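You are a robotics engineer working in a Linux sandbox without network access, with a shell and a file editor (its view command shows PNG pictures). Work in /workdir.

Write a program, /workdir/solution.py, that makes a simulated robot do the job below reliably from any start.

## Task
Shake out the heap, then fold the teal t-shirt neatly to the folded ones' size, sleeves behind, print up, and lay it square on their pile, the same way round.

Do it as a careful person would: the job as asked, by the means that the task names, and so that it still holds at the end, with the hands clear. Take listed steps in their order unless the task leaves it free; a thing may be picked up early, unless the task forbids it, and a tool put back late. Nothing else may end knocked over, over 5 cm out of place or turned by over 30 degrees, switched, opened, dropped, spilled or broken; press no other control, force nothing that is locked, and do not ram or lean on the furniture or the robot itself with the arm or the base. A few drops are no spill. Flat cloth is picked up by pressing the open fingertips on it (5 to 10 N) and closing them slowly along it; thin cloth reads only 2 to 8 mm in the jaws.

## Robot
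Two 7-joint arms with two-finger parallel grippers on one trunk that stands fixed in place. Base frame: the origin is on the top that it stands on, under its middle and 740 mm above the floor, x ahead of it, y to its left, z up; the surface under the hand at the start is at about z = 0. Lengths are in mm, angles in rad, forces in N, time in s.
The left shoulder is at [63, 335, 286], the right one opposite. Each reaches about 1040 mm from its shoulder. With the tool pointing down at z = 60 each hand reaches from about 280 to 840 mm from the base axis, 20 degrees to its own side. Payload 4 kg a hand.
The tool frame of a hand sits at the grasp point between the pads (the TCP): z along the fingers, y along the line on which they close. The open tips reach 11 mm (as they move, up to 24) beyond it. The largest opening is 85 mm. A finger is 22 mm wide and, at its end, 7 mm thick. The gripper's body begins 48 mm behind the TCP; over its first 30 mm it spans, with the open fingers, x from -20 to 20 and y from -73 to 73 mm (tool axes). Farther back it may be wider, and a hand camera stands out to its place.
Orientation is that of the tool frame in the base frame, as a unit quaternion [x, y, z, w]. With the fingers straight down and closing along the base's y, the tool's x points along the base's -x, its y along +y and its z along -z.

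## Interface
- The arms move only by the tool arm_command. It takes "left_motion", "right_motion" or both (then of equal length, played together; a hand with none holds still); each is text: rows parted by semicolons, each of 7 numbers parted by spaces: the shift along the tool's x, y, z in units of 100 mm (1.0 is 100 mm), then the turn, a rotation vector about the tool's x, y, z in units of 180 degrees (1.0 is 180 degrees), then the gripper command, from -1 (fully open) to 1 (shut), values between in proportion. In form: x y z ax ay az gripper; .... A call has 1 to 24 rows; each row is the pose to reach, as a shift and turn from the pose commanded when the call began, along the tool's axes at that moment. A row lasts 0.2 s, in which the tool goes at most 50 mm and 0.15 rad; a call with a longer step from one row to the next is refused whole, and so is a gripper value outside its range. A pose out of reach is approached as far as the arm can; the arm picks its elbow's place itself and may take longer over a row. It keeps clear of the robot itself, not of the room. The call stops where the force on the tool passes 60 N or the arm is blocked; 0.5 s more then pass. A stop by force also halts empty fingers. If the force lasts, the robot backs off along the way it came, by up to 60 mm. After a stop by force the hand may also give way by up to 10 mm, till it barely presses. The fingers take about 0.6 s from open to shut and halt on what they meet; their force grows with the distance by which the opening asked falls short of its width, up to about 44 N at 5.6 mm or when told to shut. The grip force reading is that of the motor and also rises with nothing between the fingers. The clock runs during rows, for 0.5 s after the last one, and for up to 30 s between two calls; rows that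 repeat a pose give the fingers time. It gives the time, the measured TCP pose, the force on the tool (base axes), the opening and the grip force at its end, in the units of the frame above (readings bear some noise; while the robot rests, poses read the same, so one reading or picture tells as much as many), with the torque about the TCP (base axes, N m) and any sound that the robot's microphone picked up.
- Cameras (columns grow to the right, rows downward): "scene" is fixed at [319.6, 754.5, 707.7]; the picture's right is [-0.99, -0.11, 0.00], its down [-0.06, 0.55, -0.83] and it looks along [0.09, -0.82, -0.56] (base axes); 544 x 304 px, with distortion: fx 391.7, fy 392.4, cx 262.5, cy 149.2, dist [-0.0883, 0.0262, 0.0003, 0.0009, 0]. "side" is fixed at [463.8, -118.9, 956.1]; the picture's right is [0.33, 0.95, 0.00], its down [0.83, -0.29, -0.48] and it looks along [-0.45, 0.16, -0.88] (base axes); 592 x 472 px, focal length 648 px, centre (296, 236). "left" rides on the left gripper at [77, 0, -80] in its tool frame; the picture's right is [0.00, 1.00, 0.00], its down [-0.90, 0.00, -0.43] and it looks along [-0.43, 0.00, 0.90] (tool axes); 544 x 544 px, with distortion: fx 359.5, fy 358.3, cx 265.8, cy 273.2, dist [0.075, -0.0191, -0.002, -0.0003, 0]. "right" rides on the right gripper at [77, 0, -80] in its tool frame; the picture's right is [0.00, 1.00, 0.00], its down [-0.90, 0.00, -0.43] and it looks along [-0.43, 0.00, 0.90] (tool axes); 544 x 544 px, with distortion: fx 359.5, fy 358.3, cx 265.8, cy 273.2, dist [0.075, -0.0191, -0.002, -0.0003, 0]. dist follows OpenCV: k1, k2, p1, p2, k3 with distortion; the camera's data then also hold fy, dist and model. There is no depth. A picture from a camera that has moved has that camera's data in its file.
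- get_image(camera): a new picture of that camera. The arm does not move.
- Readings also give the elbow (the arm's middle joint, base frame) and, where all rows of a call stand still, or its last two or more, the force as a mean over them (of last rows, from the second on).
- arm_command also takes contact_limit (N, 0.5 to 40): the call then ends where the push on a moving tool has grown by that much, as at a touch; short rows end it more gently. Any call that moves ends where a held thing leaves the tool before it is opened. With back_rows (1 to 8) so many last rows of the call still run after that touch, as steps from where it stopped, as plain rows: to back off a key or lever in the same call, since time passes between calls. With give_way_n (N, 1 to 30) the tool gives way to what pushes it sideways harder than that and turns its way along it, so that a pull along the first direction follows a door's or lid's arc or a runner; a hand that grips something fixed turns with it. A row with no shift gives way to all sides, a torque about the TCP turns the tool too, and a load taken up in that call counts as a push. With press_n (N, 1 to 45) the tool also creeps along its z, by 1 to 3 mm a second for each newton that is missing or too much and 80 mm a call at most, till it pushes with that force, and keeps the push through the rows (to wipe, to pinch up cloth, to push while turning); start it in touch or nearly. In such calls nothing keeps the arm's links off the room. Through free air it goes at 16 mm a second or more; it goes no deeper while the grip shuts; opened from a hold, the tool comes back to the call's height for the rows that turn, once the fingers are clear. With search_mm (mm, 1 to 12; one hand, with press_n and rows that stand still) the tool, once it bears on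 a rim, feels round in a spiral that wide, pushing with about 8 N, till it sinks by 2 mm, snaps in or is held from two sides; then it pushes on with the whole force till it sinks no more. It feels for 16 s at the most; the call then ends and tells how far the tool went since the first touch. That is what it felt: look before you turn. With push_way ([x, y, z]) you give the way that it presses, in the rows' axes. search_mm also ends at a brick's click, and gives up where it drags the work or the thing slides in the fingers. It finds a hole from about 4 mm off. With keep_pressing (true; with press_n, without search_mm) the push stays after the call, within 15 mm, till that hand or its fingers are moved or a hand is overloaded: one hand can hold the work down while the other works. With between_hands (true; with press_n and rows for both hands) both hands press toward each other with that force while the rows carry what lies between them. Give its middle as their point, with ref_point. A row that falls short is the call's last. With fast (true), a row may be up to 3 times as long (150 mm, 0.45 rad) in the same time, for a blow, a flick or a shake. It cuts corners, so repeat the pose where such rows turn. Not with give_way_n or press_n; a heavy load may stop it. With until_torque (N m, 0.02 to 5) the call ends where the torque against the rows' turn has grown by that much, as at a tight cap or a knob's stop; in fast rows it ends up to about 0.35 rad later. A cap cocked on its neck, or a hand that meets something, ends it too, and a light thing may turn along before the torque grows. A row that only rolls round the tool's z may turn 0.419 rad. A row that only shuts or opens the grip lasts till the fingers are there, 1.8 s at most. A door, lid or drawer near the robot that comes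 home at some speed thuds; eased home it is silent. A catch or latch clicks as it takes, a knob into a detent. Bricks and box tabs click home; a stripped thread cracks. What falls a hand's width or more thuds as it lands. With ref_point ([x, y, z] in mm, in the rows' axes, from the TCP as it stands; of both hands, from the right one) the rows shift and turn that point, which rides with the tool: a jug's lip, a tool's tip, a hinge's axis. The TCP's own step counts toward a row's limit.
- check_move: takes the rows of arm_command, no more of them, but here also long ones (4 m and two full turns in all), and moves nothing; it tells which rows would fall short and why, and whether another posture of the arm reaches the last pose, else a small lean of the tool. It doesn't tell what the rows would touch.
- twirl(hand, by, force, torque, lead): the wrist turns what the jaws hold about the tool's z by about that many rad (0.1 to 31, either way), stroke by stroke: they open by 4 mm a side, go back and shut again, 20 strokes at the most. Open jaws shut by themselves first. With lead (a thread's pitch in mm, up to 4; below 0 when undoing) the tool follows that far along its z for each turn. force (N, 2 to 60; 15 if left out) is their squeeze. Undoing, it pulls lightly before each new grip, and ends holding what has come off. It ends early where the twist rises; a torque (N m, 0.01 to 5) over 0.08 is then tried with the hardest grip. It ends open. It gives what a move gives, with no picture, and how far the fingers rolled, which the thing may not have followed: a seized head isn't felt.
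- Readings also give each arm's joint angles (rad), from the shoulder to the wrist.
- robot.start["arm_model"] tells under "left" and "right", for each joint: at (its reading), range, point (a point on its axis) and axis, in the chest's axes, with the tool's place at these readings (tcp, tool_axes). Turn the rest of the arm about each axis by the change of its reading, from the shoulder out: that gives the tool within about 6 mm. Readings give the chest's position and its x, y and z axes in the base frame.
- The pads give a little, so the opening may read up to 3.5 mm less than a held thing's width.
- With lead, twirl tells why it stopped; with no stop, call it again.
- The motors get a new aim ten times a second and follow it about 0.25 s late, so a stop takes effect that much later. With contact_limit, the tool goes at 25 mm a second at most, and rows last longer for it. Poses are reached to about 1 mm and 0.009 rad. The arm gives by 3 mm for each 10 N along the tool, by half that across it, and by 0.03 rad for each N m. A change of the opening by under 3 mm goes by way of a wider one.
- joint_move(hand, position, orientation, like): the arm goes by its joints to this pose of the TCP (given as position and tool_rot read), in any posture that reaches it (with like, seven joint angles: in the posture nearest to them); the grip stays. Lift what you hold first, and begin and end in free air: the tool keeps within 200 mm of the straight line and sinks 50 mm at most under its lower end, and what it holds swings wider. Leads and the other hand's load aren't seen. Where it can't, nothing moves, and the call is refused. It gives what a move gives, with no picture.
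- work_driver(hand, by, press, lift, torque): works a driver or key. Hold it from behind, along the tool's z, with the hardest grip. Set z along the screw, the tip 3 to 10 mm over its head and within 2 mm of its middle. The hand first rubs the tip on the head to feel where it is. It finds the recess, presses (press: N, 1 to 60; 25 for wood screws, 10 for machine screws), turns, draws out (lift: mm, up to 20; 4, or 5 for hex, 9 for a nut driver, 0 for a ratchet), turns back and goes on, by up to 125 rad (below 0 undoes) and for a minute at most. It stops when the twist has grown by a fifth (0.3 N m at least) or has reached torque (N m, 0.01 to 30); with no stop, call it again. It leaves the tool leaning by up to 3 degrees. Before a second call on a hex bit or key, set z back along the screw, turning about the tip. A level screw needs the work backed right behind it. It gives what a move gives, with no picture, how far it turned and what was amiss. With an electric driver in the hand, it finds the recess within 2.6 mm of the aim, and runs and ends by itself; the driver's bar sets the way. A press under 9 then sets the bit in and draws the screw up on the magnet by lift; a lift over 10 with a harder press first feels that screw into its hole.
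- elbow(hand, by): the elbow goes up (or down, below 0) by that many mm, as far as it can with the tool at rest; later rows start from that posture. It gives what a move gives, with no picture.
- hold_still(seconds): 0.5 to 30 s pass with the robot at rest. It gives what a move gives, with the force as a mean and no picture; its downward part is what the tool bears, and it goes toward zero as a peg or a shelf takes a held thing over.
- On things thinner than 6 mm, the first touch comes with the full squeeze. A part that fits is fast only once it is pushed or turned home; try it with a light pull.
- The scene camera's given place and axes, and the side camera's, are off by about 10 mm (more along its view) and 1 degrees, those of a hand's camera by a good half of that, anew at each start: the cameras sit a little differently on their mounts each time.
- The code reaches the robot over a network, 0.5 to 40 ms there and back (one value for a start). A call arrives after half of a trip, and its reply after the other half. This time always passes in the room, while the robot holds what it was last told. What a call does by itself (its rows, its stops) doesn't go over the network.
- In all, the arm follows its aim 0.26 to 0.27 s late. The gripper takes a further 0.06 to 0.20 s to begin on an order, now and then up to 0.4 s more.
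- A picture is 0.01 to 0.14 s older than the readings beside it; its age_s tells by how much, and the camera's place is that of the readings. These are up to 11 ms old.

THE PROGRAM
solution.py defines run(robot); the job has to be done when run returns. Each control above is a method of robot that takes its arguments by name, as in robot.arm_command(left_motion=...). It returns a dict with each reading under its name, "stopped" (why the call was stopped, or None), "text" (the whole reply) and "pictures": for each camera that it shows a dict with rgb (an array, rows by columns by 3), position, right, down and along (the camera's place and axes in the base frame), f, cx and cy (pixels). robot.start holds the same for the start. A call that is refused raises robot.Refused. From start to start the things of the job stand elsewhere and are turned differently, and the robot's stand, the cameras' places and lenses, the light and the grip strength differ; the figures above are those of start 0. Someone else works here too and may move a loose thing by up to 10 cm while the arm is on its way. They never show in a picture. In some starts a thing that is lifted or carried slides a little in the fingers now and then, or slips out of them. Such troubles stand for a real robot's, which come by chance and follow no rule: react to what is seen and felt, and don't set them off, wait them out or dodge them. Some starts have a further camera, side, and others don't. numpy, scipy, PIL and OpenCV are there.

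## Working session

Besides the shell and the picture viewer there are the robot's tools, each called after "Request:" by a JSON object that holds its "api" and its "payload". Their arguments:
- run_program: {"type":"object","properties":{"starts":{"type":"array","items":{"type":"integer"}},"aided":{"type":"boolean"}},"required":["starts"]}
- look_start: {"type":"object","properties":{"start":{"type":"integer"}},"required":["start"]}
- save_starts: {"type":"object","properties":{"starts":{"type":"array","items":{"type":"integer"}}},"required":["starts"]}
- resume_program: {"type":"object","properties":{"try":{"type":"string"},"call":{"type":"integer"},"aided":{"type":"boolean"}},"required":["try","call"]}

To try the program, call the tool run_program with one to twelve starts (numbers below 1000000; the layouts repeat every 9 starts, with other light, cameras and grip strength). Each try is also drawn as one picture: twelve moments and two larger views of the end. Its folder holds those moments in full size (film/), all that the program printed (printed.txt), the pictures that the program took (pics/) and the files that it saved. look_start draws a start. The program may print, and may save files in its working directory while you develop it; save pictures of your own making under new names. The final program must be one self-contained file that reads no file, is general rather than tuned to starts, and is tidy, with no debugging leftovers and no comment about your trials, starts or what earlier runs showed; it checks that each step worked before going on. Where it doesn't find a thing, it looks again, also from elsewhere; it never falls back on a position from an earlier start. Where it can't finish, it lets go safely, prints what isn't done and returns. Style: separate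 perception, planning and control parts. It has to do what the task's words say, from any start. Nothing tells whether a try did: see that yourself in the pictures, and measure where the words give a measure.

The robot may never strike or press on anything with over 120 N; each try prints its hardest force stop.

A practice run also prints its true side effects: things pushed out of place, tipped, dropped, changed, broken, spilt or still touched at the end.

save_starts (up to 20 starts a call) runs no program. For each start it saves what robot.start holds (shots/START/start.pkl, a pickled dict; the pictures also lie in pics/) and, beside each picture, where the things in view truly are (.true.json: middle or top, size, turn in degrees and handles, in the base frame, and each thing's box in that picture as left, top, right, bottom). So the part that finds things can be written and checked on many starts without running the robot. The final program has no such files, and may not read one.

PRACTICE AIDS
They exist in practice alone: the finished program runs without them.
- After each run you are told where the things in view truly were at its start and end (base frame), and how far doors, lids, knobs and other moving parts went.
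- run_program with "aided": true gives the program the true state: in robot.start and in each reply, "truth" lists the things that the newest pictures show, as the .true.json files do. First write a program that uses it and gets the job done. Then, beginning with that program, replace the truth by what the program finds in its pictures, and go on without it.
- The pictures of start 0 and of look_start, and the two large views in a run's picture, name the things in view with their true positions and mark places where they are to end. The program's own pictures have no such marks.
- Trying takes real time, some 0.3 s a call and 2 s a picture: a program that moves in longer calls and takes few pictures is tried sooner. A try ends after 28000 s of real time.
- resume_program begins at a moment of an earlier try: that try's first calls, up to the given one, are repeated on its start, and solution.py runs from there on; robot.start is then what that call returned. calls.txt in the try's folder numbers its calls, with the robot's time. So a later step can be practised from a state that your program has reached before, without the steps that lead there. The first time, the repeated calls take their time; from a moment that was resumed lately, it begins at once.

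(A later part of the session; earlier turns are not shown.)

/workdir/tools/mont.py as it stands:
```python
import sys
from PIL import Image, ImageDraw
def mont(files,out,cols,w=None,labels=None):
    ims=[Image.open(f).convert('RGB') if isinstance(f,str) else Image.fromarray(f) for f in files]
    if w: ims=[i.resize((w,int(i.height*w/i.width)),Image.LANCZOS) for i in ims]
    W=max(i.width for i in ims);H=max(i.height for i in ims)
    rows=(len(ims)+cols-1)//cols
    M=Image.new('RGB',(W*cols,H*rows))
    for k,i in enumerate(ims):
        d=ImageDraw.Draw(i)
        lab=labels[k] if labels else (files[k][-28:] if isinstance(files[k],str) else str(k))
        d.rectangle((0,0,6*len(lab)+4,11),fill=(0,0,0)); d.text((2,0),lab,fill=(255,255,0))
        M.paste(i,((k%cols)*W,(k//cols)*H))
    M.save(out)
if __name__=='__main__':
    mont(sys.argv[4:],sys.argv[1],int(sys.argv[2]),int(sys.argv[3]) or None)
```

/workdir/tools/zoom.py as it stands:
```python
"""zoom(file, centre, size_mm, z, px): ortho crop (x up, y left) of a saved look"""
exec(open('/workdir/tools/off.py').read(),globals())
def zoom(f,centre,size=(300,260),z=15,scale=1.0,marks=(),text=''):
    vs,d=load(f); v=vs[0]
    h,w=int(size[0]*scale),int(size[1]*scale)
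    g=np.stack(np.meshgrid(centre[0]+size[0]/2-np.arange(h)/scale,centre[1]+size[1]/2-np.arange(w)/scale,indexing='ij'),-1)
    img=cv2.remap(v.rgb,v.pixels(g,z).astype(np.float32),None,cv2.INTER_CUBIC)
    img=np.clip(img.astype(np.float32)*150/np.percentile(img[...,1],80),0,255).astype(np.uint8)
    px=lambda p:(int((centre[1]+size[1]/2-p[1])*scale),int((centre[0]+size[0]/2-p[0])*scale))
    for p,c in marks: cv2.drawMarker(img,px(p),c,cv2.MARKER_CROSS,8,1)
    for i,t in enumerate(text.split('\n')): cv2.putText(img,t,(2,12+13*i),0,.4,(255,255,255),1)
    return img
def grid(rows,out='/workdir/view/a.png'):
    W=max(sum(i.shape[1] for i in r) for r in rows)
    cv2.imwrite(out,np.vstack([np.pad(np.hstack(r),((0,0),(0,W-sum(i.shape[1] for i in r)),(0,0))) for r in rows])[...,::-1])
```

```bash
cd /workdir; for f in runs/042_*/log.txt; do echo "== $f $(tail -1 $f | cut -c1-30)"; grep -B1 "neat.*flower \[" $f | grep -v '^--' | paste - - | sed -E 's/ +/ /g' | awk '{$1="";print}' | cut -c1-150; grep -E "bare|TROUBLE|CRASH|ELBOW|CAPPED" $f | cut -c1-130; done; cat runs/042_*/printed.txt; cat tools/ends.py
```

```text
== runs/042_start54/log.txt 1948 END 334.0 None
 box [397.5, 98.2] 4.5 224.4 171.7 1538 neat True fill 0.96 stray 3 flower [10.4, -2.9] off [52.5, -487.0] -16.8
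 box [173.9, 526.6] 17.7 212.8 173.6 1947 neat True fill 0.98 stray 5 flower [6.6, 0.4] off [-0.8, -6.7] -3.5
1948   bare 0.00
== runs/042_start55/log.txt 3910 END 806.4 None
 box [401.5, 91.6] 3.8 226.4 191.3 1806 neat True fill 0.95 stray 7 flower [6.1, 5.9] off [105.5, -468.3] -8.1
 box [198.0, 530.0] 12.7 215.8 204.7 2053 neat False fill 0.96 stray 8 flower [3.9, 3.8] off [-3.9, 2.5] 0.9
 box [197.3, 533.3] -79.9 213.2 211.1 2053 neat False fill 0.94 stray 6 flower [22.9, -17.2] off [-3.9, 5.9] -91.8
2053 TROUBLE the shirt is not folded neatly
3910 CAPPED
== runs/042_start56/log.txt 1801 END 327.7 None
 box [392.0, 112.7] -0.3 222.0 178.0 1465 neat True fill 0.96 stray 5 flower [4.8, -4.1] off [-20.4, -470.0] -29.3
 box [183.2, 538.5] 30.4 217.4 184.7 1800 neat True fill 0.95 stray 5 flower [-5.8, -7.9] off [3.6, 3.6] 1.4
1801   bare 0.00
== runs/042_start57/log.txt 3612 END 772.5 None
 box [403.6, 115.5] 6.0 206.3 180.0 3021 neat True fill 0.97 stray 3 flower [16.8, -2.7] off [99.0, -489.3] -16.2
 box [140.4, 541.9] 25.5 218.0 189.6 3610 neat True fill 0.94 stray 7 flower [-13.3, -8.8] off [16.5, 5.0] 3.3
1744 TROUBLE a hand did not get to the cloth
2572   ELBOW [247.5, -340.3, 663.3] [441.2, -107.3, 283.4, -179.9, 0.2, 0.1, 30.0]
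3612   bare 0.02
== runs/042_start58/log.txt 3697 END 664.0 None
 box [399.4, 112.6] -6.4 223.3 172.9 3359 neat True fill 0.97 stray 1 flower [8.7, 6.2] off [126.8, -466.6] -23.4
 box [144.7, 521.1] 19.7 210.3 176.1 3696 neat True fill 0.99 stray 12 flower [4.8, 1.0] off [2.8, -1.4] 2.7
1595 TROUBLE the cloth slipped out of the jaws
3697   bare 0.00
== runs/042_start59/log.txt 1939 END 375.6 None
 box [405.6, 108.3] 1.3 236.5 175.0 1591 neat True fill 0.96 stray 3 flower [13.2, 2.6] off [167.7, -469.3] -14.6
 box [120.0, 529.3] 24.6 221.7 180.3 1938 neat True fill 0.96 stray 7 flower [3.8, 5.2] off [8.3, 13.8] 8.7
1939   bare 0.02
== runs/042_start60/log.txt 1864 END 333.1 None
 box [384.8, 118.5] 8.2 236.2 172.6 1521 neat True fill 0.94 stray 9 flower [12.2, 3.1] off [108.0, -461.1] -8.1
 box [154.5, 538.1] 18.6 228.4 187.7 1863 neat True fill 0.94 stray 8 flower [5.7, 1.8] off [4.7, 6.3] 2.3
1864   bare 0.00
== runs/042_start61/log.txt 2193 END 444.5 None
 box [412.7, 111.4] -0.7 239.8 188.2 1880 neat True fill 0.97 stray 4 flower [10.2, 3.6] off [189.4, -444.0] -9.5
 box [170.3, 535.8] 12.4 222.0 200.9 2191 neat True fill 0.96 stray 5 flower [8.2, 4.9] off [14.8, 12.6] 3.6
 613 TROUBLE a pinch caught no cloth
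2193   bare 0.00
== runs/042_start62/log.txt 1774 END 316.0 None
 box [381.1, 102.4] 3.1 205.6 180.2 1420 neat True fill 0.94 stray 4 flower [23.7, 4.9] off [138.3, -476.1] -8.7
 box [148.2, 538.0] 12.9 216.3 184.8 1773 neat True fill 0.95 stray 5 flower [-1.6, 8.5] off [-1.1, -2.3] 1.2
1774   bare 0.00
== runs/042_start63/log.txt 2216 END 411.1 None
 box [405.8, 98.6] -0.6 226.2 178.0 1928 neat True fill 0.96 stray 1 flower [8.8, -11.6] off [61.5, -490.1] -21.7
 box [168.9, 532.5] 20.7 219.7 182.2 2214 neat True fill 0.97 stray 6 flower [7.5, -10.7] off [-3.3, -0.0] -0.4
2216   bare 0.00
== runs/042_start64/log.txt 1805 END 314.9 None
 box [397.3, 89.0] 5.1 237.0 169.3 1321 neat True fill 0.97 stray 3 flower [8.2, 14.9] off [104.5, -470.9] -6.3
 box [206.1, 528.2] 10.1 224.2 176.7 1803 neat True fill 0.97 stray 6 flower [7.0, 17.8] off [3.9, -2.5] -1.3
1805   bare 0.00
== runs/042_start65/log.txt 1664 END 305.1 None
 box [393.9, 98.0] 0.2 226.1 176.2 1246 neat True fill 0.96 stray 4 flower [8.6, 5.8] off [-23.5, -485.5] -28.5
 box [180.7, 543.3] 31.3 214.5 185.0 1662 neat True fill 0.96 stray 4 flower [1.6, 7.8] off [3.5, 7.5] 2.6
1664   bare 0.00
"""ends.py RUN: strip, package and final looks"""
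import sys
exec(open('/workdir/tools/zoom.py').read())
rows=[]
for p in sys.argv[1:]:
    for r in sorted(glob.glob('/workdir/runs/'+p+'*')):
        for f in sorted(glob.glob(r+'/s*.pkl')):
            d=pickle.load(open(f,'rb'))
            if d['z']<12: continue
            vs,d=load(f); o,_=find_shirt(vs,d['z']); t=d['truth']; pile=Box(*[d['pile'][k] for k in ('centre','angle','length','width')])
            m=[(q,(255,0,0)) for q in t['own_corners'][:2]]+[(q,(0,0,255)) for q in t['own_corners'][2:]] if t else []
            if d['z']>30: m+=[(pile.point(a*pile.length/2,b*pile.width/2),(255,255,255)) for a in (1,-1) for b in (1,-1)]
            rows.append(zoom(f,o.centre,(320,280),d['z'],1.1,m,f[23:-4]+(' top %d'%t['top_z'] if t else '')))
grid([rows[i:i+6] for i in range(0,len(rows),6)])
```

```bash
cd /workdir; sed -i "s/if d\['z'\]<12: continue/if d['z']<30: continue/; s/(320,280),d\['z'\],1.1/(320,280),d['z'],1.6/; s/rows\[i:i+6\] for i in range(0,len(rows),6)/rows[i:i+4] for i in range(0,len(rows),4)/" tools/ends.py; python3 tools/ends.py 042; ls runs/042_start57/film runs/042_start57 | head -60
```

```text
runs/042_start57:
calls.txt
film
film.png
log.txt
pics
plays.pkl
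printed.txt
s01.jpg
s01.pkl
s02.jpg
s02.pkl
s03.jpg
s03.pkl
s04.jpg
s04.pkl
s05.jpg
s05.pkl
s06.jpg
s06.pkl
s07.jpg
s07.pkl
s08.jpg
s08.pkl
s09.jpg
s09.pkl
s10.jpg
s10.pkl
s11.jpg
s11.pkl
s12.jpg
s12.pkl
s13.jpg
s13.pkl
s14.jpg
s14.pkl
s15.jpg
s15.pkl
s16.jpg
s16.pkl
s17.jpg
s17.pkl
s18.jpg
s18.pkl
s19.jpg
s19.pkl
s20.jpg
s20.pkl
s21.jpg
s21.pkl
solution.py

runs/042_start57/film:
00_0s.png
01_29s.png
02_73s.png
03_100s.png
04_125s.png
05_182s.png
06_235s.png
```

View /workdir/view/a.png

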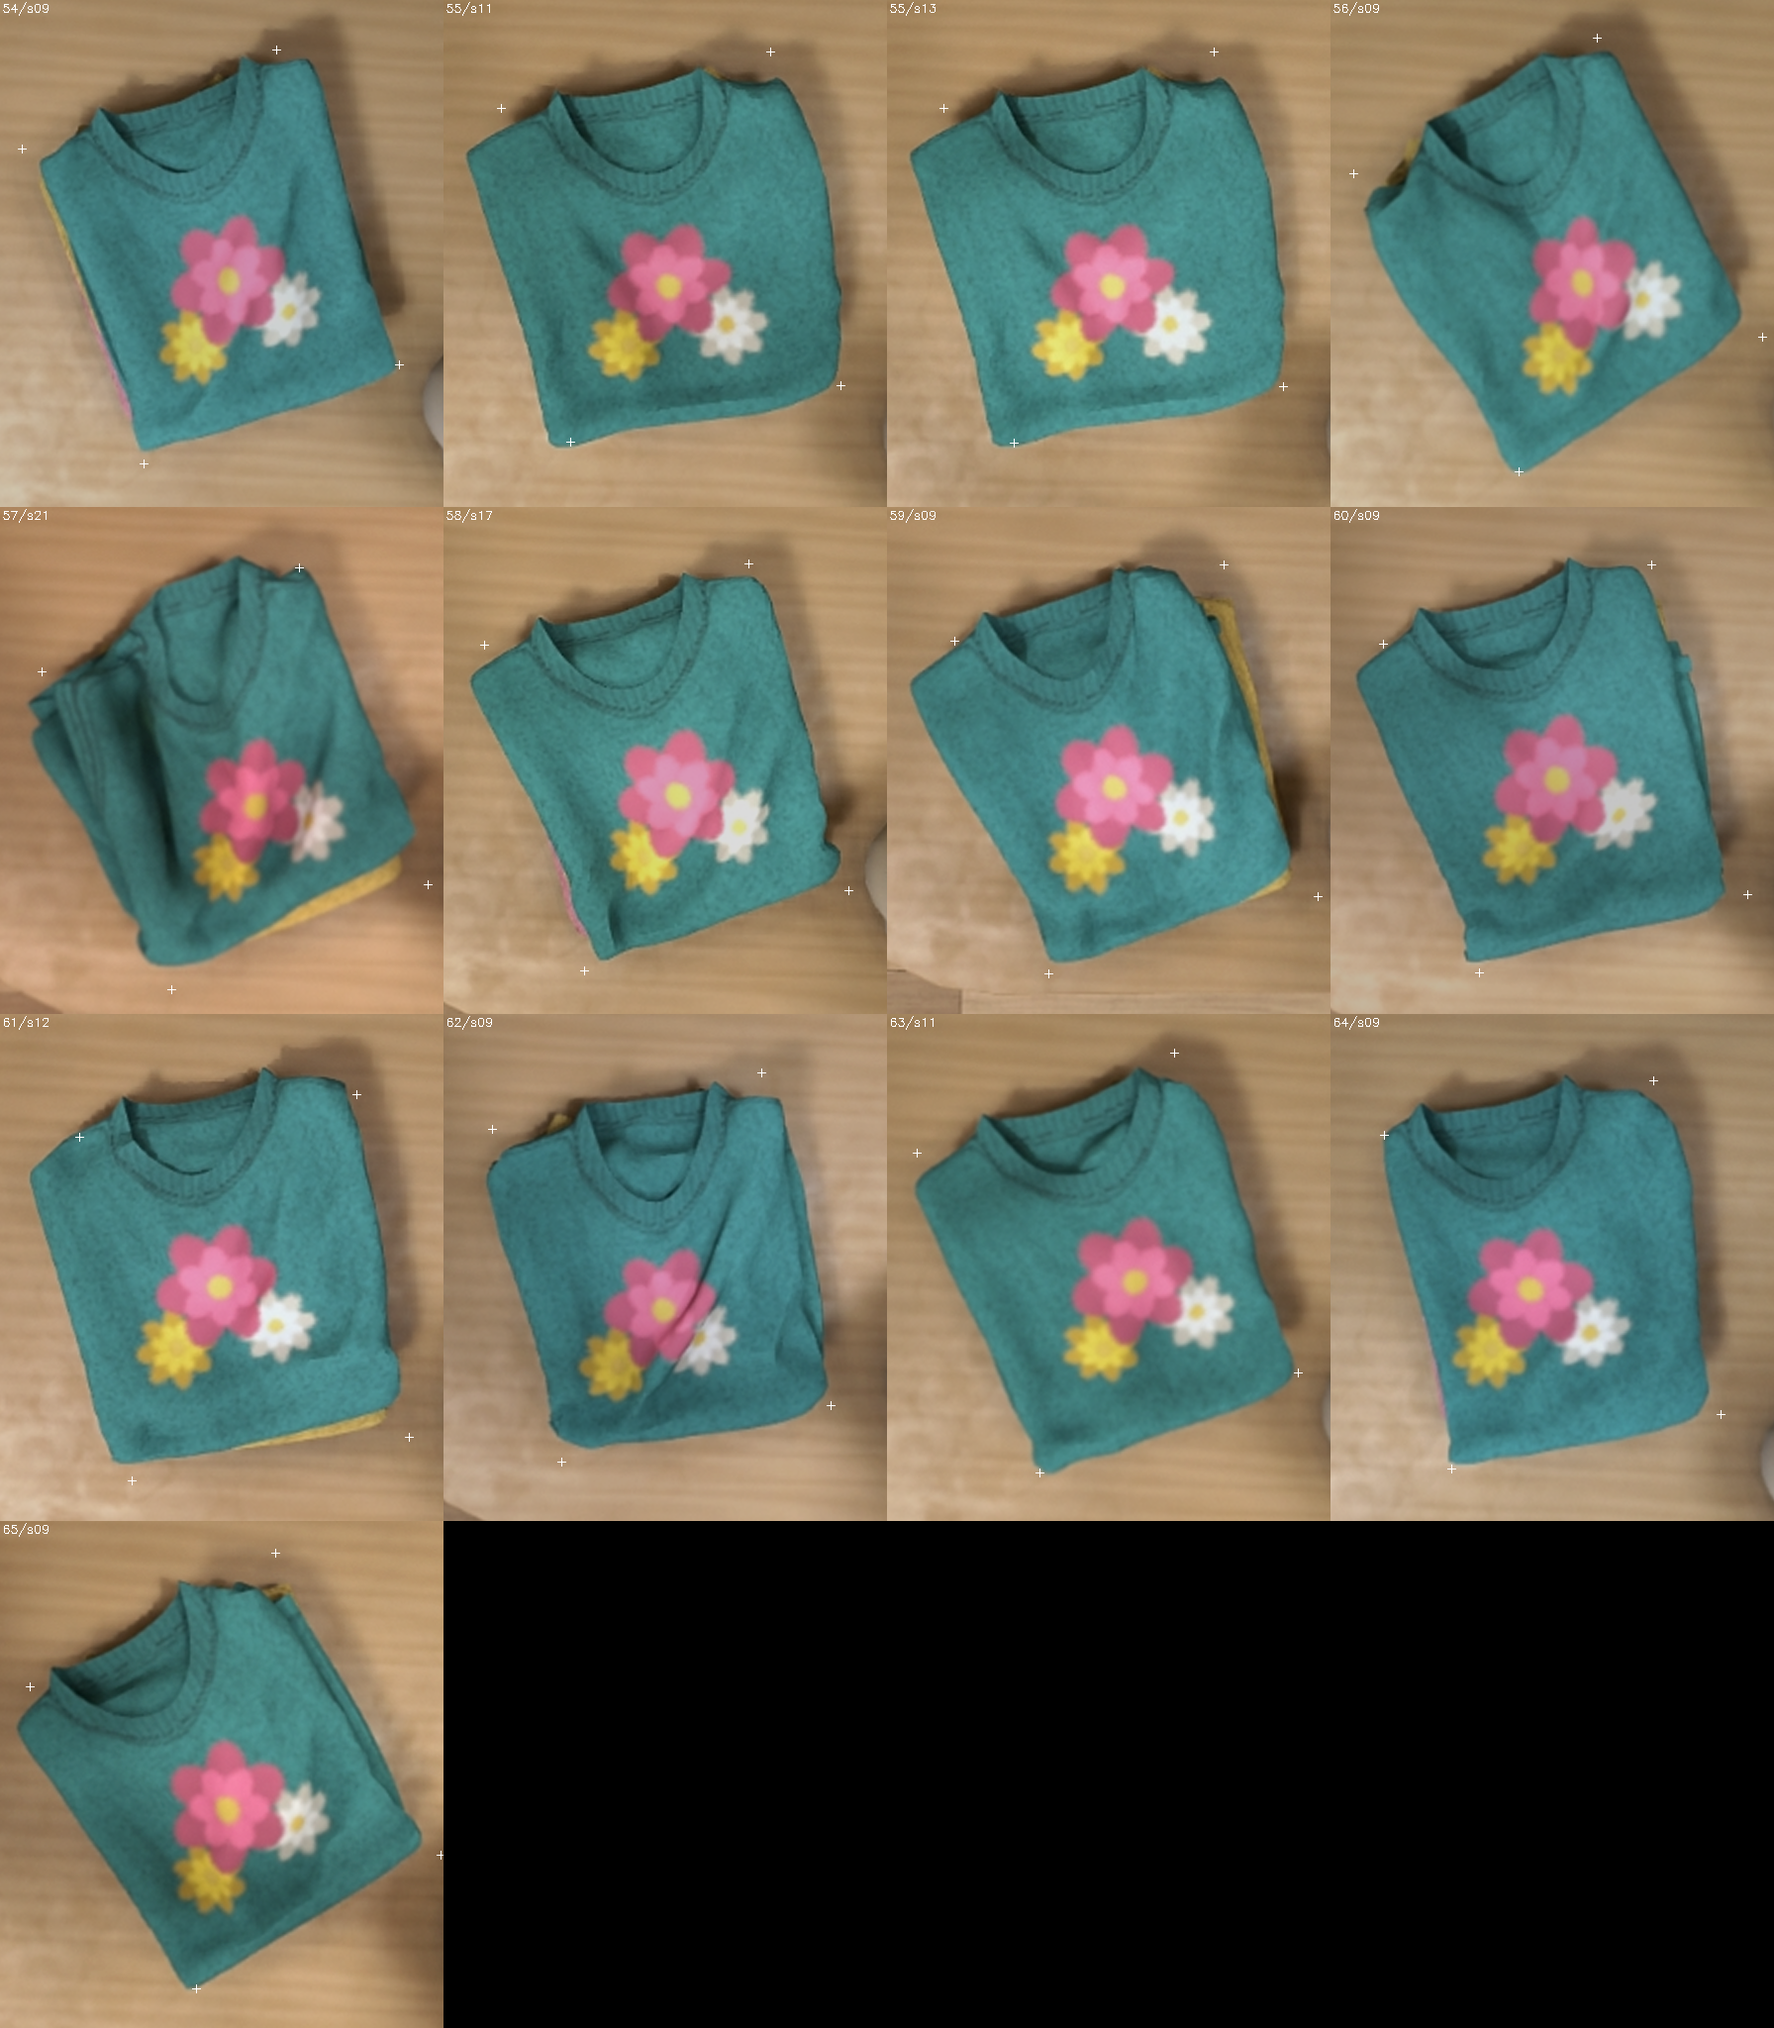

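View /workdir/runs/042_start57/film.png

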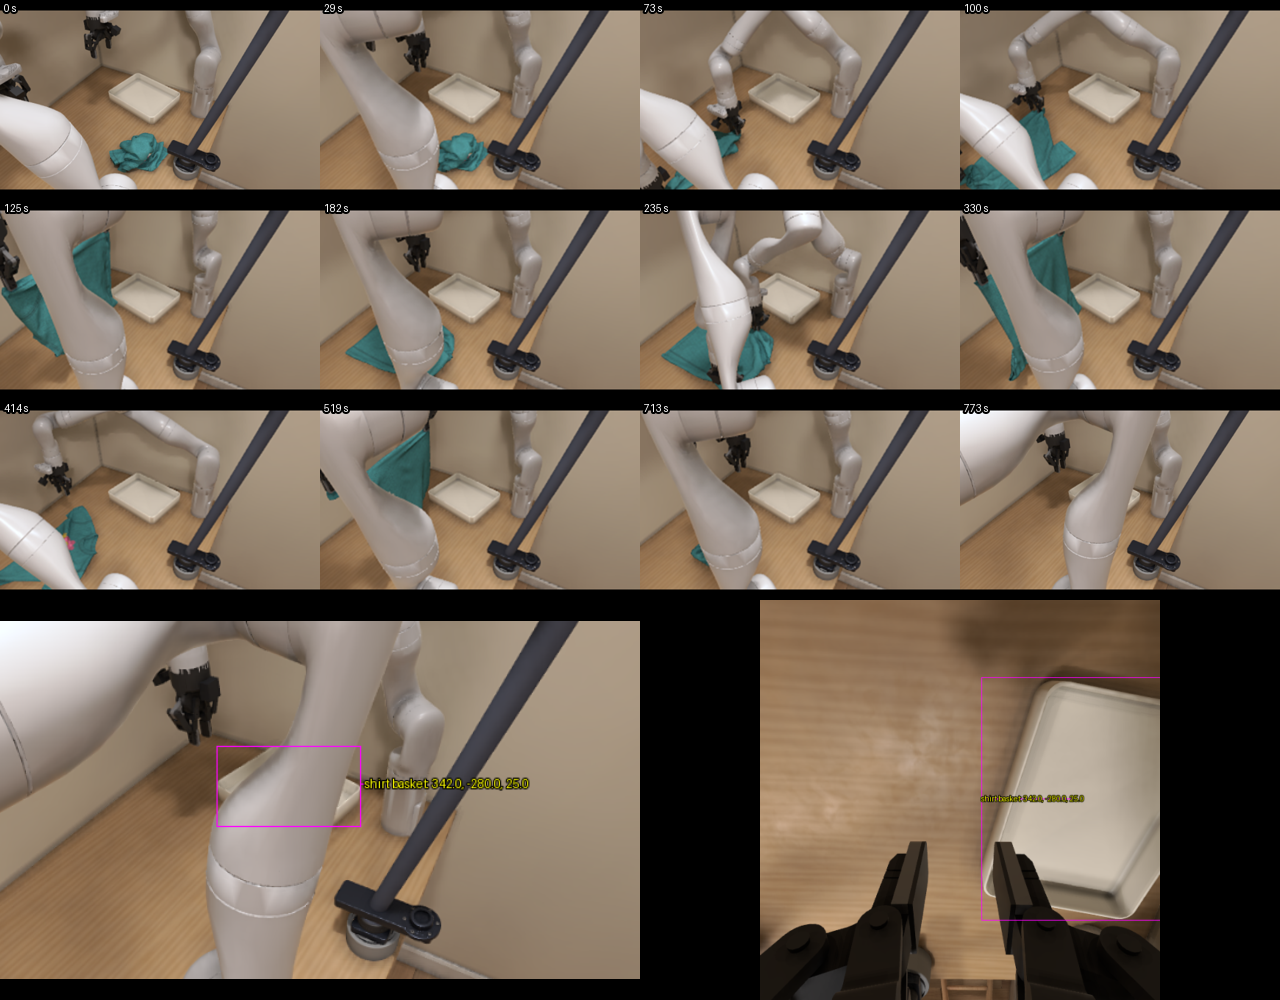

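```bash
cd /workdir; python3 tools/mont.py view/a.png 6 320 runs/042_start57/s0[2-9].jpg runs/042_start57/s1*.jpg runs/042_start57/s2*.jpg; grep -vE "posture|  box|profile" runs/042_start57/log.txt | cut -c1-190 | sed -n 1,200p | grep -E "LOOK|SPREAD|TROUBLE|stretch|play|FLAT|CHECK|pinch" | tail -75
```

```text
  35 LOOK 1 t29 cov 0.19  fl 0 v 1 top None
 131  pinch 9s ('l', [276, 75, 27, -270, 1, 0], 2.0, 19.6)
 249 LOOK 2 t67 cov 0.30  fl 0 v 1 top None
 250  SPREAD 
 345  pinch 8s ('l', [422, 394, 26, -91, 0, 0], 3.0, 42.9) ('r', [416, 26, 28, -91, 0, 0], 7.2, 5.0)
 420   stretch 365 -> 428 [2.6, 3.6]
 512 LOOK 3 t109 cov 0.71  fl 3652 v 1 top None
 513  SPREAD 
 557  pinch 4s ('l', [302, 82, 26, -205, 0, 0], 2.2, 41.6) ('r', [579, -52, 28, -206, 0, 0], 2.5, 38.5)
 597   stretch 305 -> 356 [1.7, 2.5]
 695 LOOK 4 t146 cov 0.74 hem -263 fl 0 v 1 top None
 695  SPREAD hem
 727  pinch 4s ('l', [602, -50, 26, -185, 0, 0], 2.9, 41.8) ('r', [332, -19, 28, -184, -26, 1], 2.6, 42.3)
 762   stretch 270 -> 286 [2.9, 2.6]
 852 LOOK 5 t182 cov 0.76 hem -288 fl 0 v 1 top None
 853  SPREAD hem
 936  pinch 9s ('l', [596, 227, 26, -88, 0, 0], 3.4, 42.3) ('r', [603, -38, 26, -88, 0, -1], 5.7, 4.9)
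 984   stretch 263 -> 284 [3.4, 2.8]
1062 LOOK 6 t221 cov 0.80 hem -295 fl 0 v 1 top None
1063  SPREAD 
1140  pinch 8s ('l', [267, 249, 29, -253, 3, -10], 2.4, 42.0) ('r', [347, -40, 28, -253, 0, 0], 7.5, 4.9)
1227   stretch 296 -> 423 [2.4, 3.6]
1334 LOOK 7 t274 cov 0.68 hem -314 fl 0 v 1 top None
1336  SPREAD 
1410  pinch 8s ('l', [601, -36, 28, -183, 0, 0], 6.4, 6.7) ('r', [343, -18, 28, -183, -18, 1], 2.9, 41.8)
1480   stretch 255 -> 277 [3.5, 2.9]
1590 LOOK 8 t316 cov 0.77 hem -354 fl 0 v 1 top None
1590  SPREAD hem
1622  pinch 4s ('l', [609, -28, 26, -170, 0, 0], 2.7, 41.9) ('r', [339, -77, 26, -169, 0, 0], 4.1, 42.0)
1658   stretch 273 -> 291 [2.7, 3.5]
1742 LOOK 9 t350 cov 0.93 hem -380 fl 3736 v 1 top None
1744   play ['fast'] the left hand fell short | 
1744 TROUBLE a hand did not get to the cloth
1747 LOOK 10 t355 cov 0.93 hem -383 fl 3732 v 1 top None
1772  pinch 4s ('l', [583, 239, 26, -223, 0, 0], 2.8, 41.7)
1845 LOOK 11 t379 cov 0.48  fl 0 v 1 top None
1846  SPREAD 
1894  pinch 8s ('l', [434, 407, 28, -81, 0, 0], 2.0, 40.5) ('r', [497, -5, 28, -81, 0, 0], 3.1, 42.0)
1924   stretch 420 -> 492 [2.0, 2.9]
1982 LOOK 12 t416 cov 0.63  fl 3112 v 1 top None
1982  SPREAD 
2008  pinch 4s ('l', [604, 398, 28, -163, 0, 0], 3.4, 42.1) ('r', [353, 315, 26, -162, 0, -1], 2.5, 42.5)
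2034   stretch 265 -> 313 [3.4, 2.1]
2097 LOOK 13 t454 cov 0.83 hem -289 fl 0 v 1 top None
2098  SPREAD 
2149  pinch 9s ('l', [264, 38, 27, -192, 0, 0], 3.3, 41.4) ('r', [615, -31, 29, -192, -10, 2], 6.6, 4.3)
2198   stretch 363 -> 392 [3.0, 3.9]
2285 LOOK 14 t496 cov 0.76 hem -312 fl 0 v 1 top None
2287  SPREAD 
2341  pinch 8s ('l', [609, -30, 30, -190, -10, 2], 6.8, 5.0) ('r', [311, 15, 28, -190, -26, 4], 2.4, 41.5)
2385   stretch 300 -> 354 [3.0, 2.4]
2450 LOOK 15 t546 cov 0.88 hem -308 fl 3764 v 1 top None
2451  SPREAD hem
2475  pinch 4s ('l', [379, -88, 28, -189, -26, 5], 1.9, 41.5) ('r', [600, -54, 26, -170, 0, 0], 2.9, 42.2)
2506   stretch 217 -> 232 [1.9, 2.2]
2575 LOOK 16 t585 cov 0.79 hem -270 fl 0 v 1 top None
2576  SPREAD hem
2595  pinch 4s ('l', [616, 224, 26, -89, 0, 0], 2.5, 42.3) ('r', [616, 7, 26, -89, 0, 0], 2.7, 41.7)
2615   stretch 213 -> 235 [2.5, 2.5]
2666 LOOK 17 t618 cov 0.82 hem -303 fl 0 v 1 top None
2666 FLAT [613.4, 107.0] -179.7 279.0
2721  pinch 8s ('l', [259, 274, 29, -180, 10, 0], 5.2, 5.0) ('r', [583, 230, 28, -180, -10, 0], 2.6, 41.7)
2761 LOOK 18 t647 cov 0.67  fl 0 v 1 top None
2820  pinch 9s ('l', [583, -2, 28, -180, -18, 0], 2.9, 41.5) ('r', [264, -67, 27, -180, 0, 0], 6.0, 6.0)
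2874 LOOK 19 t675 cov 0.48  fl 0 v 1 top None
2940  pinch 9s ('l', [238, 185, 30, -92, -1, -10], 5.9, 4.6) ('r', [220, 52, 30, -272, 0, -10], 7.0, 4.8)
3021 LOOK 20 t709 cov 0.24  fl 3216 v 1 top None
3128  pinch 13s ('l', [314, 154, 34, -84, -1, 10], 5.5, 4.9) ('r', [327, 40, 35, -84, 2, -18], 6.9, 9.8)
3610 LOOK 21 t772 cov 0.26  fl 3112 v 1 top None
```

View /workdir/view/a.png

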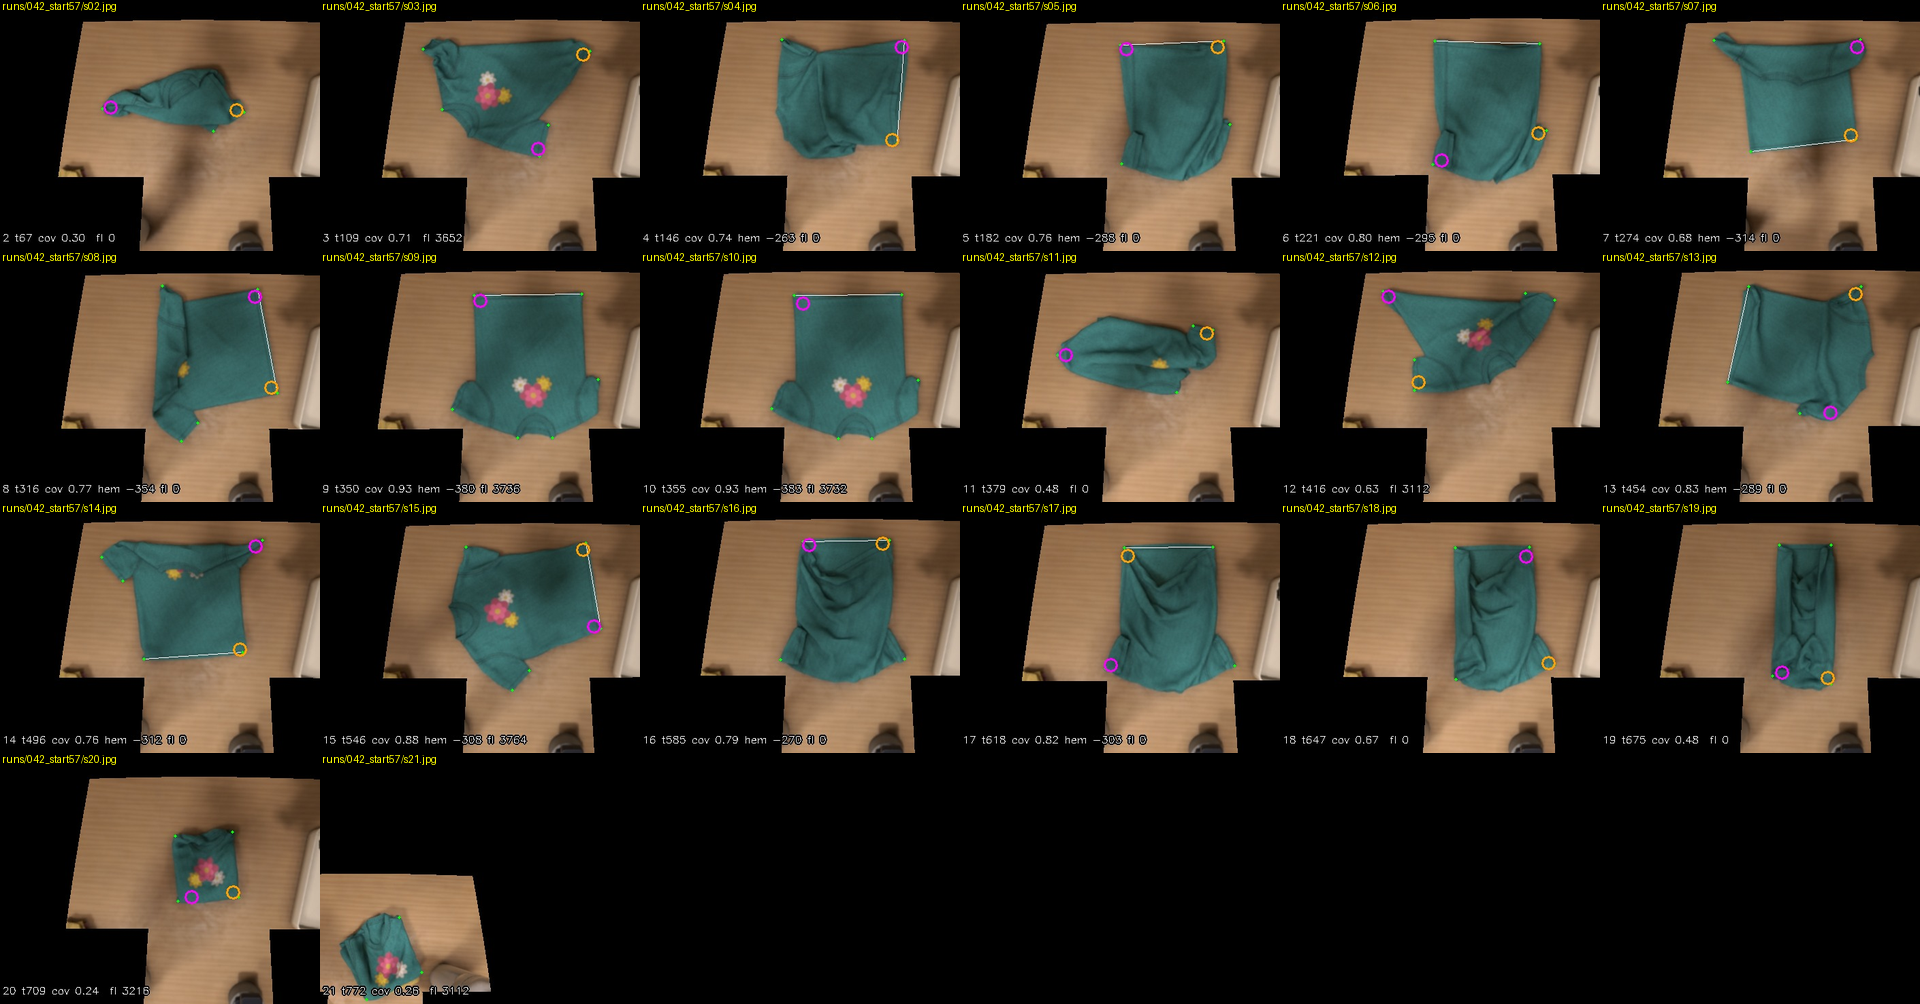

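```bash
cd /workdir && ls && wc -l src/*.py && cat src/a_head.py src/b_see.py
```

```text
core.py
data.pkl
exp
exp1.py
exp2.py
old
pics
runs
shots
solution.py
src
start0
tools
view
   49 src/a_head.py
  186 src/b_see.py
  191 src/b_shirt.py
  185 src/c_arms.py
  347 src/d_plan.py
  111 src/dev.py
   17 src/dev_draw.py
    6 src/dev_log.py
  182 src/e_control.py
  259 src/f_task.py
 1533 total
"""Shake out the teal t-shirt, fold it like the folded ones and lay it on their pile.

Lengths are in mm and angles in degrees, in the robot's base frame. A hand's pose is the
vector [x, y, z, yaw, lean_x, lean_y, opening]: at yaw -180 the jaws close along y and the hand
camera is on the far side; the lean tells which way and how far the wrist tips from upright.
"""
import contextlib
import functools
import itertools
import re
from dataclasses import dataclass

import cv2
import numpy as np
from scipy import ndimage, optimize
from scipy.spatial.transform import Rotation

HANDS = ("left", "right")
SIDES = {"left": 1, "right": -1}


class Trouble(Exception):
    """A step did not work as planned."""


class Missed(Trouble):
    """A pinch caught no cloth; the shirt still lies as it did."""


def heading(angle):
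    return np.array([np.cos(np.radians(angle)), np.sin(np.radians(angle))])


def bearing(vector):
    return float(np.degrees(np.arctan2(vector[1], vector[0])))


def wrap(angle, period=360):
    return (angle + period / 2) % period - period / 2


def across(vector):
    return np.array([-vector[1], vector[0]])


def distance(a, b):
    return float(np.linalg.norm(np.subtract(a, b)))


# ------------------------------------------------------------------ perception: pictures

CELL = 2.0
MAP_ORIGIN = np.array([-100.0, -440.0])
MAP_POINTS = MAP_ORIGIN + CELL * np.moveaxis(np.indices((420, 600)), 0, -1)
FLOWER_FROM_NECK = 129
MOUNT_SPREAD = np.array([3, 3, 7, 0.006, 0.006, 0.006])


class View:
    """A picture of the hand camera; mount corrects the camera's place and turn on the hand."""

    def __init__(self, picture, mount=(0,) * 6):
        axes = np.array([picture["right"], picture["down"], picture["along"]], float).T
        self.position = picture["position"] + axes @ mount[:3]
        self.axes = axes @ Rotation.from_rotvec(mount[3:]).as_matrix()
        self.focal = np.array([picture["f"], picture.get("fy", picture["f"])])
        self.middle = np.array([picture["cx"], picture["cy"]])
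        self.distortion = np.array(picture.get("dist", np.zeros(5)), float)
        self.rgb = picture["rgb"]

    def slopes(self, points, z):
        local = (np.insert(np.asarray(points, float), 2, z, axis=-1) - self.position) @ self.axes
        return np.clip(local[..., :2] / np.maximum(local[..., 2:], 1), -1.2, 1.2)

    def pixels(self, points, z):
        x, y = np.moveaxis(self.slopes(points, z), -1, 0)
        k1, k2, p1, p2, k3 = self.distortion
        r2 = x * x + y * y
        radial = 1 + r2 * (k1 + r2 * (k2 + r2 * k3))
        bent = np.stack([x * radial + 2 * p1 * x * y + p2 * (r2 + 2 * x * x),
                         y * radial + 2 * p2 * x * y + p1 * (r2 + 2 * y * y)], -1)
        return bent * self.focal + self.middle

    def on_plane(self, pixel, z):
        slopes = cv2.undistortPoints((np.reshape(pixel, (1, 1, 2)) - self.middle) / self.focal,
                                     np.eye(3), self.distortion)
        ray = self.axes @ np.r_[slopes.ravel(), 1]
        return (self.position + ray * (z - self.position[2]) / ray[2])[:2]

    def sees(self, points, z):
        """Which points are in the picture and not where the open fingers show."""
        pixels, slopes = self.pixels(points, z), self.slopes(points, z)
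        inside = ((pixels > 2) & (pixels < np.array(self.rgb.shape[1::-1]) - 3)).all(-1)
        return inside & ((slopes[..., 1] < 0.12) | (np.abs(slopes[..., 0]) < 0.3)) & (slopes[..., 1] < 0.65)

    def top_view(self, z):
        """The colours on the plane at height z as a map, and which of its cells were seen."""
        pixels = self.pixels(MAP_POINTS, z).astype(np.float32)
        smooth = cv2.GaussianBlur(self.rgb.astype(np.float32), (0, 0), 0.6)
        return cv2.remap(smooth, pixels, None, cv2.INTER_LINEAR), self.sees(MAP_POINTS, z)


def is_teal(colours):
    red, green, blue = np.moveaxis(colours.astype(np.float32), -1, 0)
    return (green > 1.22 * red + 4) & (blue < 1.5 * green)


def is_pink(colours):
    red, green, blue = np.moveaxis(colours.astype(np.float32), -1, 0)
    return (red + blue > 2.16 * green + 14) & (blue > 0.88 * green) & (red > 1.1 * green)


def largest_part(mask):
    labels, count = ndimage.label(mask)
    if not count:
        return mask
    return ndimage.binary_fill_holes(labels == 1 + np.bincount(labels.ravel())[1:].argmax())


def flower_pixel(view):
    """Where the picture shows the round pink flower of a shirt other than the teal one, or None."""
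    smooth = cv2.GaussianBlur(view.rgb, (0, 0), 1)
    petals = ndimage.binary_closing(is_pink(smooth), iterations=3)
    pink = ndimage.binary_opening(ndimage.binary_fill_holes(petals), iterations=5)
    labels, _ = ndimage.label(pink)
    on_teal = np.unique(labels[ndimage.binary_dilation(ndimage.binary_opening(is_teal(smooth), iterations=4),
                                                       iterations=9)])
    pixels = np.argwhere(largest_part(pink & ~np.isin(labels, on_teal)))[:, ::-1]
    if len(pixels) < 400:
        return None
    small, large = np.linalg.eigvalsh(np.cov(pixels.T))
    return pixels.mean(0) if small > 0.5 * large else None


def calibrate(pictures):
    """The camera's mount and the flower's place, from pictures of the pile taken all round."""
    sightings = [(picture, flower_pixel(View(picture))) for picture in pictures]
    sightings = [(picture, pixel) for picture, pixel in sightings if pixel is not None]
    if len(sightings) < 3:
        return None

    def errors(guess):
        mount, flower = guess[:6] * MOUNT_SPREAD, guess[6:]
        misses = [View(picture, mount).pixels(flower[:2], flower[2]) - pixel for picture, pixel in sightings]
        return np.r_[np.ravel(misses) / 0.5, guess[:6]]

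    first = View(sightings[0][0]).on_plane(sightings[0][1], 0)
    found = optimize.least_squares(errors, np.r_[np.zeros(6), first, 0])
    return (found.x[:6] * MOUNT_SPREAD, found.x[6:]) if found.cost < 25 else None


@dataclass
class Box:
    """A rectangle on the table; length runs along its angle."""
    centre: np.ndarray
    angle: float
    length: float
    width: float

    def point(self, along, aside=0):
        return self.centre + along * heading(self.angle) + aside * heading(self.angle + 90)

    def flower(self):
        """Where the flower belongs if this is a folded shirt."""
        return self.point(self.length / 2 - FLOWER_FROM_NECK)

    def local(self, points):
        return (points - self.centre) @ np.array([heading(self.angle), heading(self.angle + 90)]).T


def side_direction(mask, near):
    """Of the four directions in which a rectangular mask's sides run, the nearest to this one."""
    _, _, angle = cv2.minAreaRect(MAP_POINTS[mask].astype(np.float32))
    return near + wrap(angle - near, 90)


def fit_box(mask, rough_angle):
    """The box of a folded shirt, squared by its two long sides."""
    points = MAP_POINTS[mask]
    box = Box(points.mean(0), rough_angle, 0, 0)
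    for _ in range(4):
        along, aside = box.local(points).T
        low, high = np.percentile(along, [0.3, 99.7])
        levels = np.linspace(low, high, 21)[3:-4]
        sides = np.array([np.percentile(aside[np.abs(along - level) < 4], [0.5, 99.5]) for level in levels])
        slope, _ = np.polyfit(levels, sides.mean(1), 1)
        box = Box(box.point((low + high) / 2, np.median(sides.mean(1))), box.angle + np.degrees(np.arctan(slope)),
                  high - low + CELL, np.median(np.diff(sides)) + CELL)
    return box


@dataclass
class Pile(Box):
    """The top folded shirt; the angle points to its neck. cloth and table are their tints."""
    cloth: np.ndarray
    table: np.ndarray


def tint_map(view, z):
    """Like the top view, but with colours as tints, which shadows hardly change."""
    colours, seen = view.top_view(z)
    red, green, blue = np.moveaxis(np.log(colours + 8), -1, 0)
    return cv2.GaussianBlur(np.dstack([red - green, blue - green]), (0, 0), 0.7), seen


def like_cloth(tint, cloth, table):
    return np.linalg.norm(tint - cloth, axis=-1) < 0.55 * distance(cloth, table)


def find_pile(view, top):
    pixel = flower_pixel(view)
    if pixel is None:
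        return None
    flower = view.on_plane(pixel, top)
    tint, seen = tint_map(view, top)
    radius = np.linalg.norm(MAP_POINTS - flower, axis=-1)
    cloth = np.median(tint[seen & (radius > 45) & (radius < 80)], axis=0)
    table = np.median(tint[seen & (radius > 180) & (radius < 260)], axis=0)
    near_cloth = like_cloth(tint, cloth, table)
    past_cloth = (tint - table) @ (cloth - table) > 0.5 * distance(cloth, table) ** 2
    for cells in (near_cloth, near_cloth | past_cloth):
        mask = largest_part(ndimage.binary_opening(cells & seen | (radius < 70), iterations=2))
        if not (ndimage.binary_dilation(mask, iterations=2) & ~seen).any():
            box = fit_box(mask, side_direction(mask, bearing(MAP_POINTS[mask].mean(0) - flower)))
            if mask.sum() * CELL ** 2 > 0.9 * box.length * box.width and distance(box.flower(), flower) < 18:
                return Pile(**vars(box), cloth=cloth, table=table)
    return None


def bare_share(view, pile, top, cover):
    """How much of the pile's top shirt shows beside the cover, which is a mask."""
    tint, seen = tint_map(view, top)
    near = np.linalg.norm(MAP_POINTS - pile.centre, axis=-1) < pile.length
    bare = ndimage.binary_opening(like_cloth(tint, pile.cloth, pile.table) & seen & near & ~cover, iterations=2)
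    return largest_part(bare).sum() * CELL ** 2 / (pile.length * pile.width)
```

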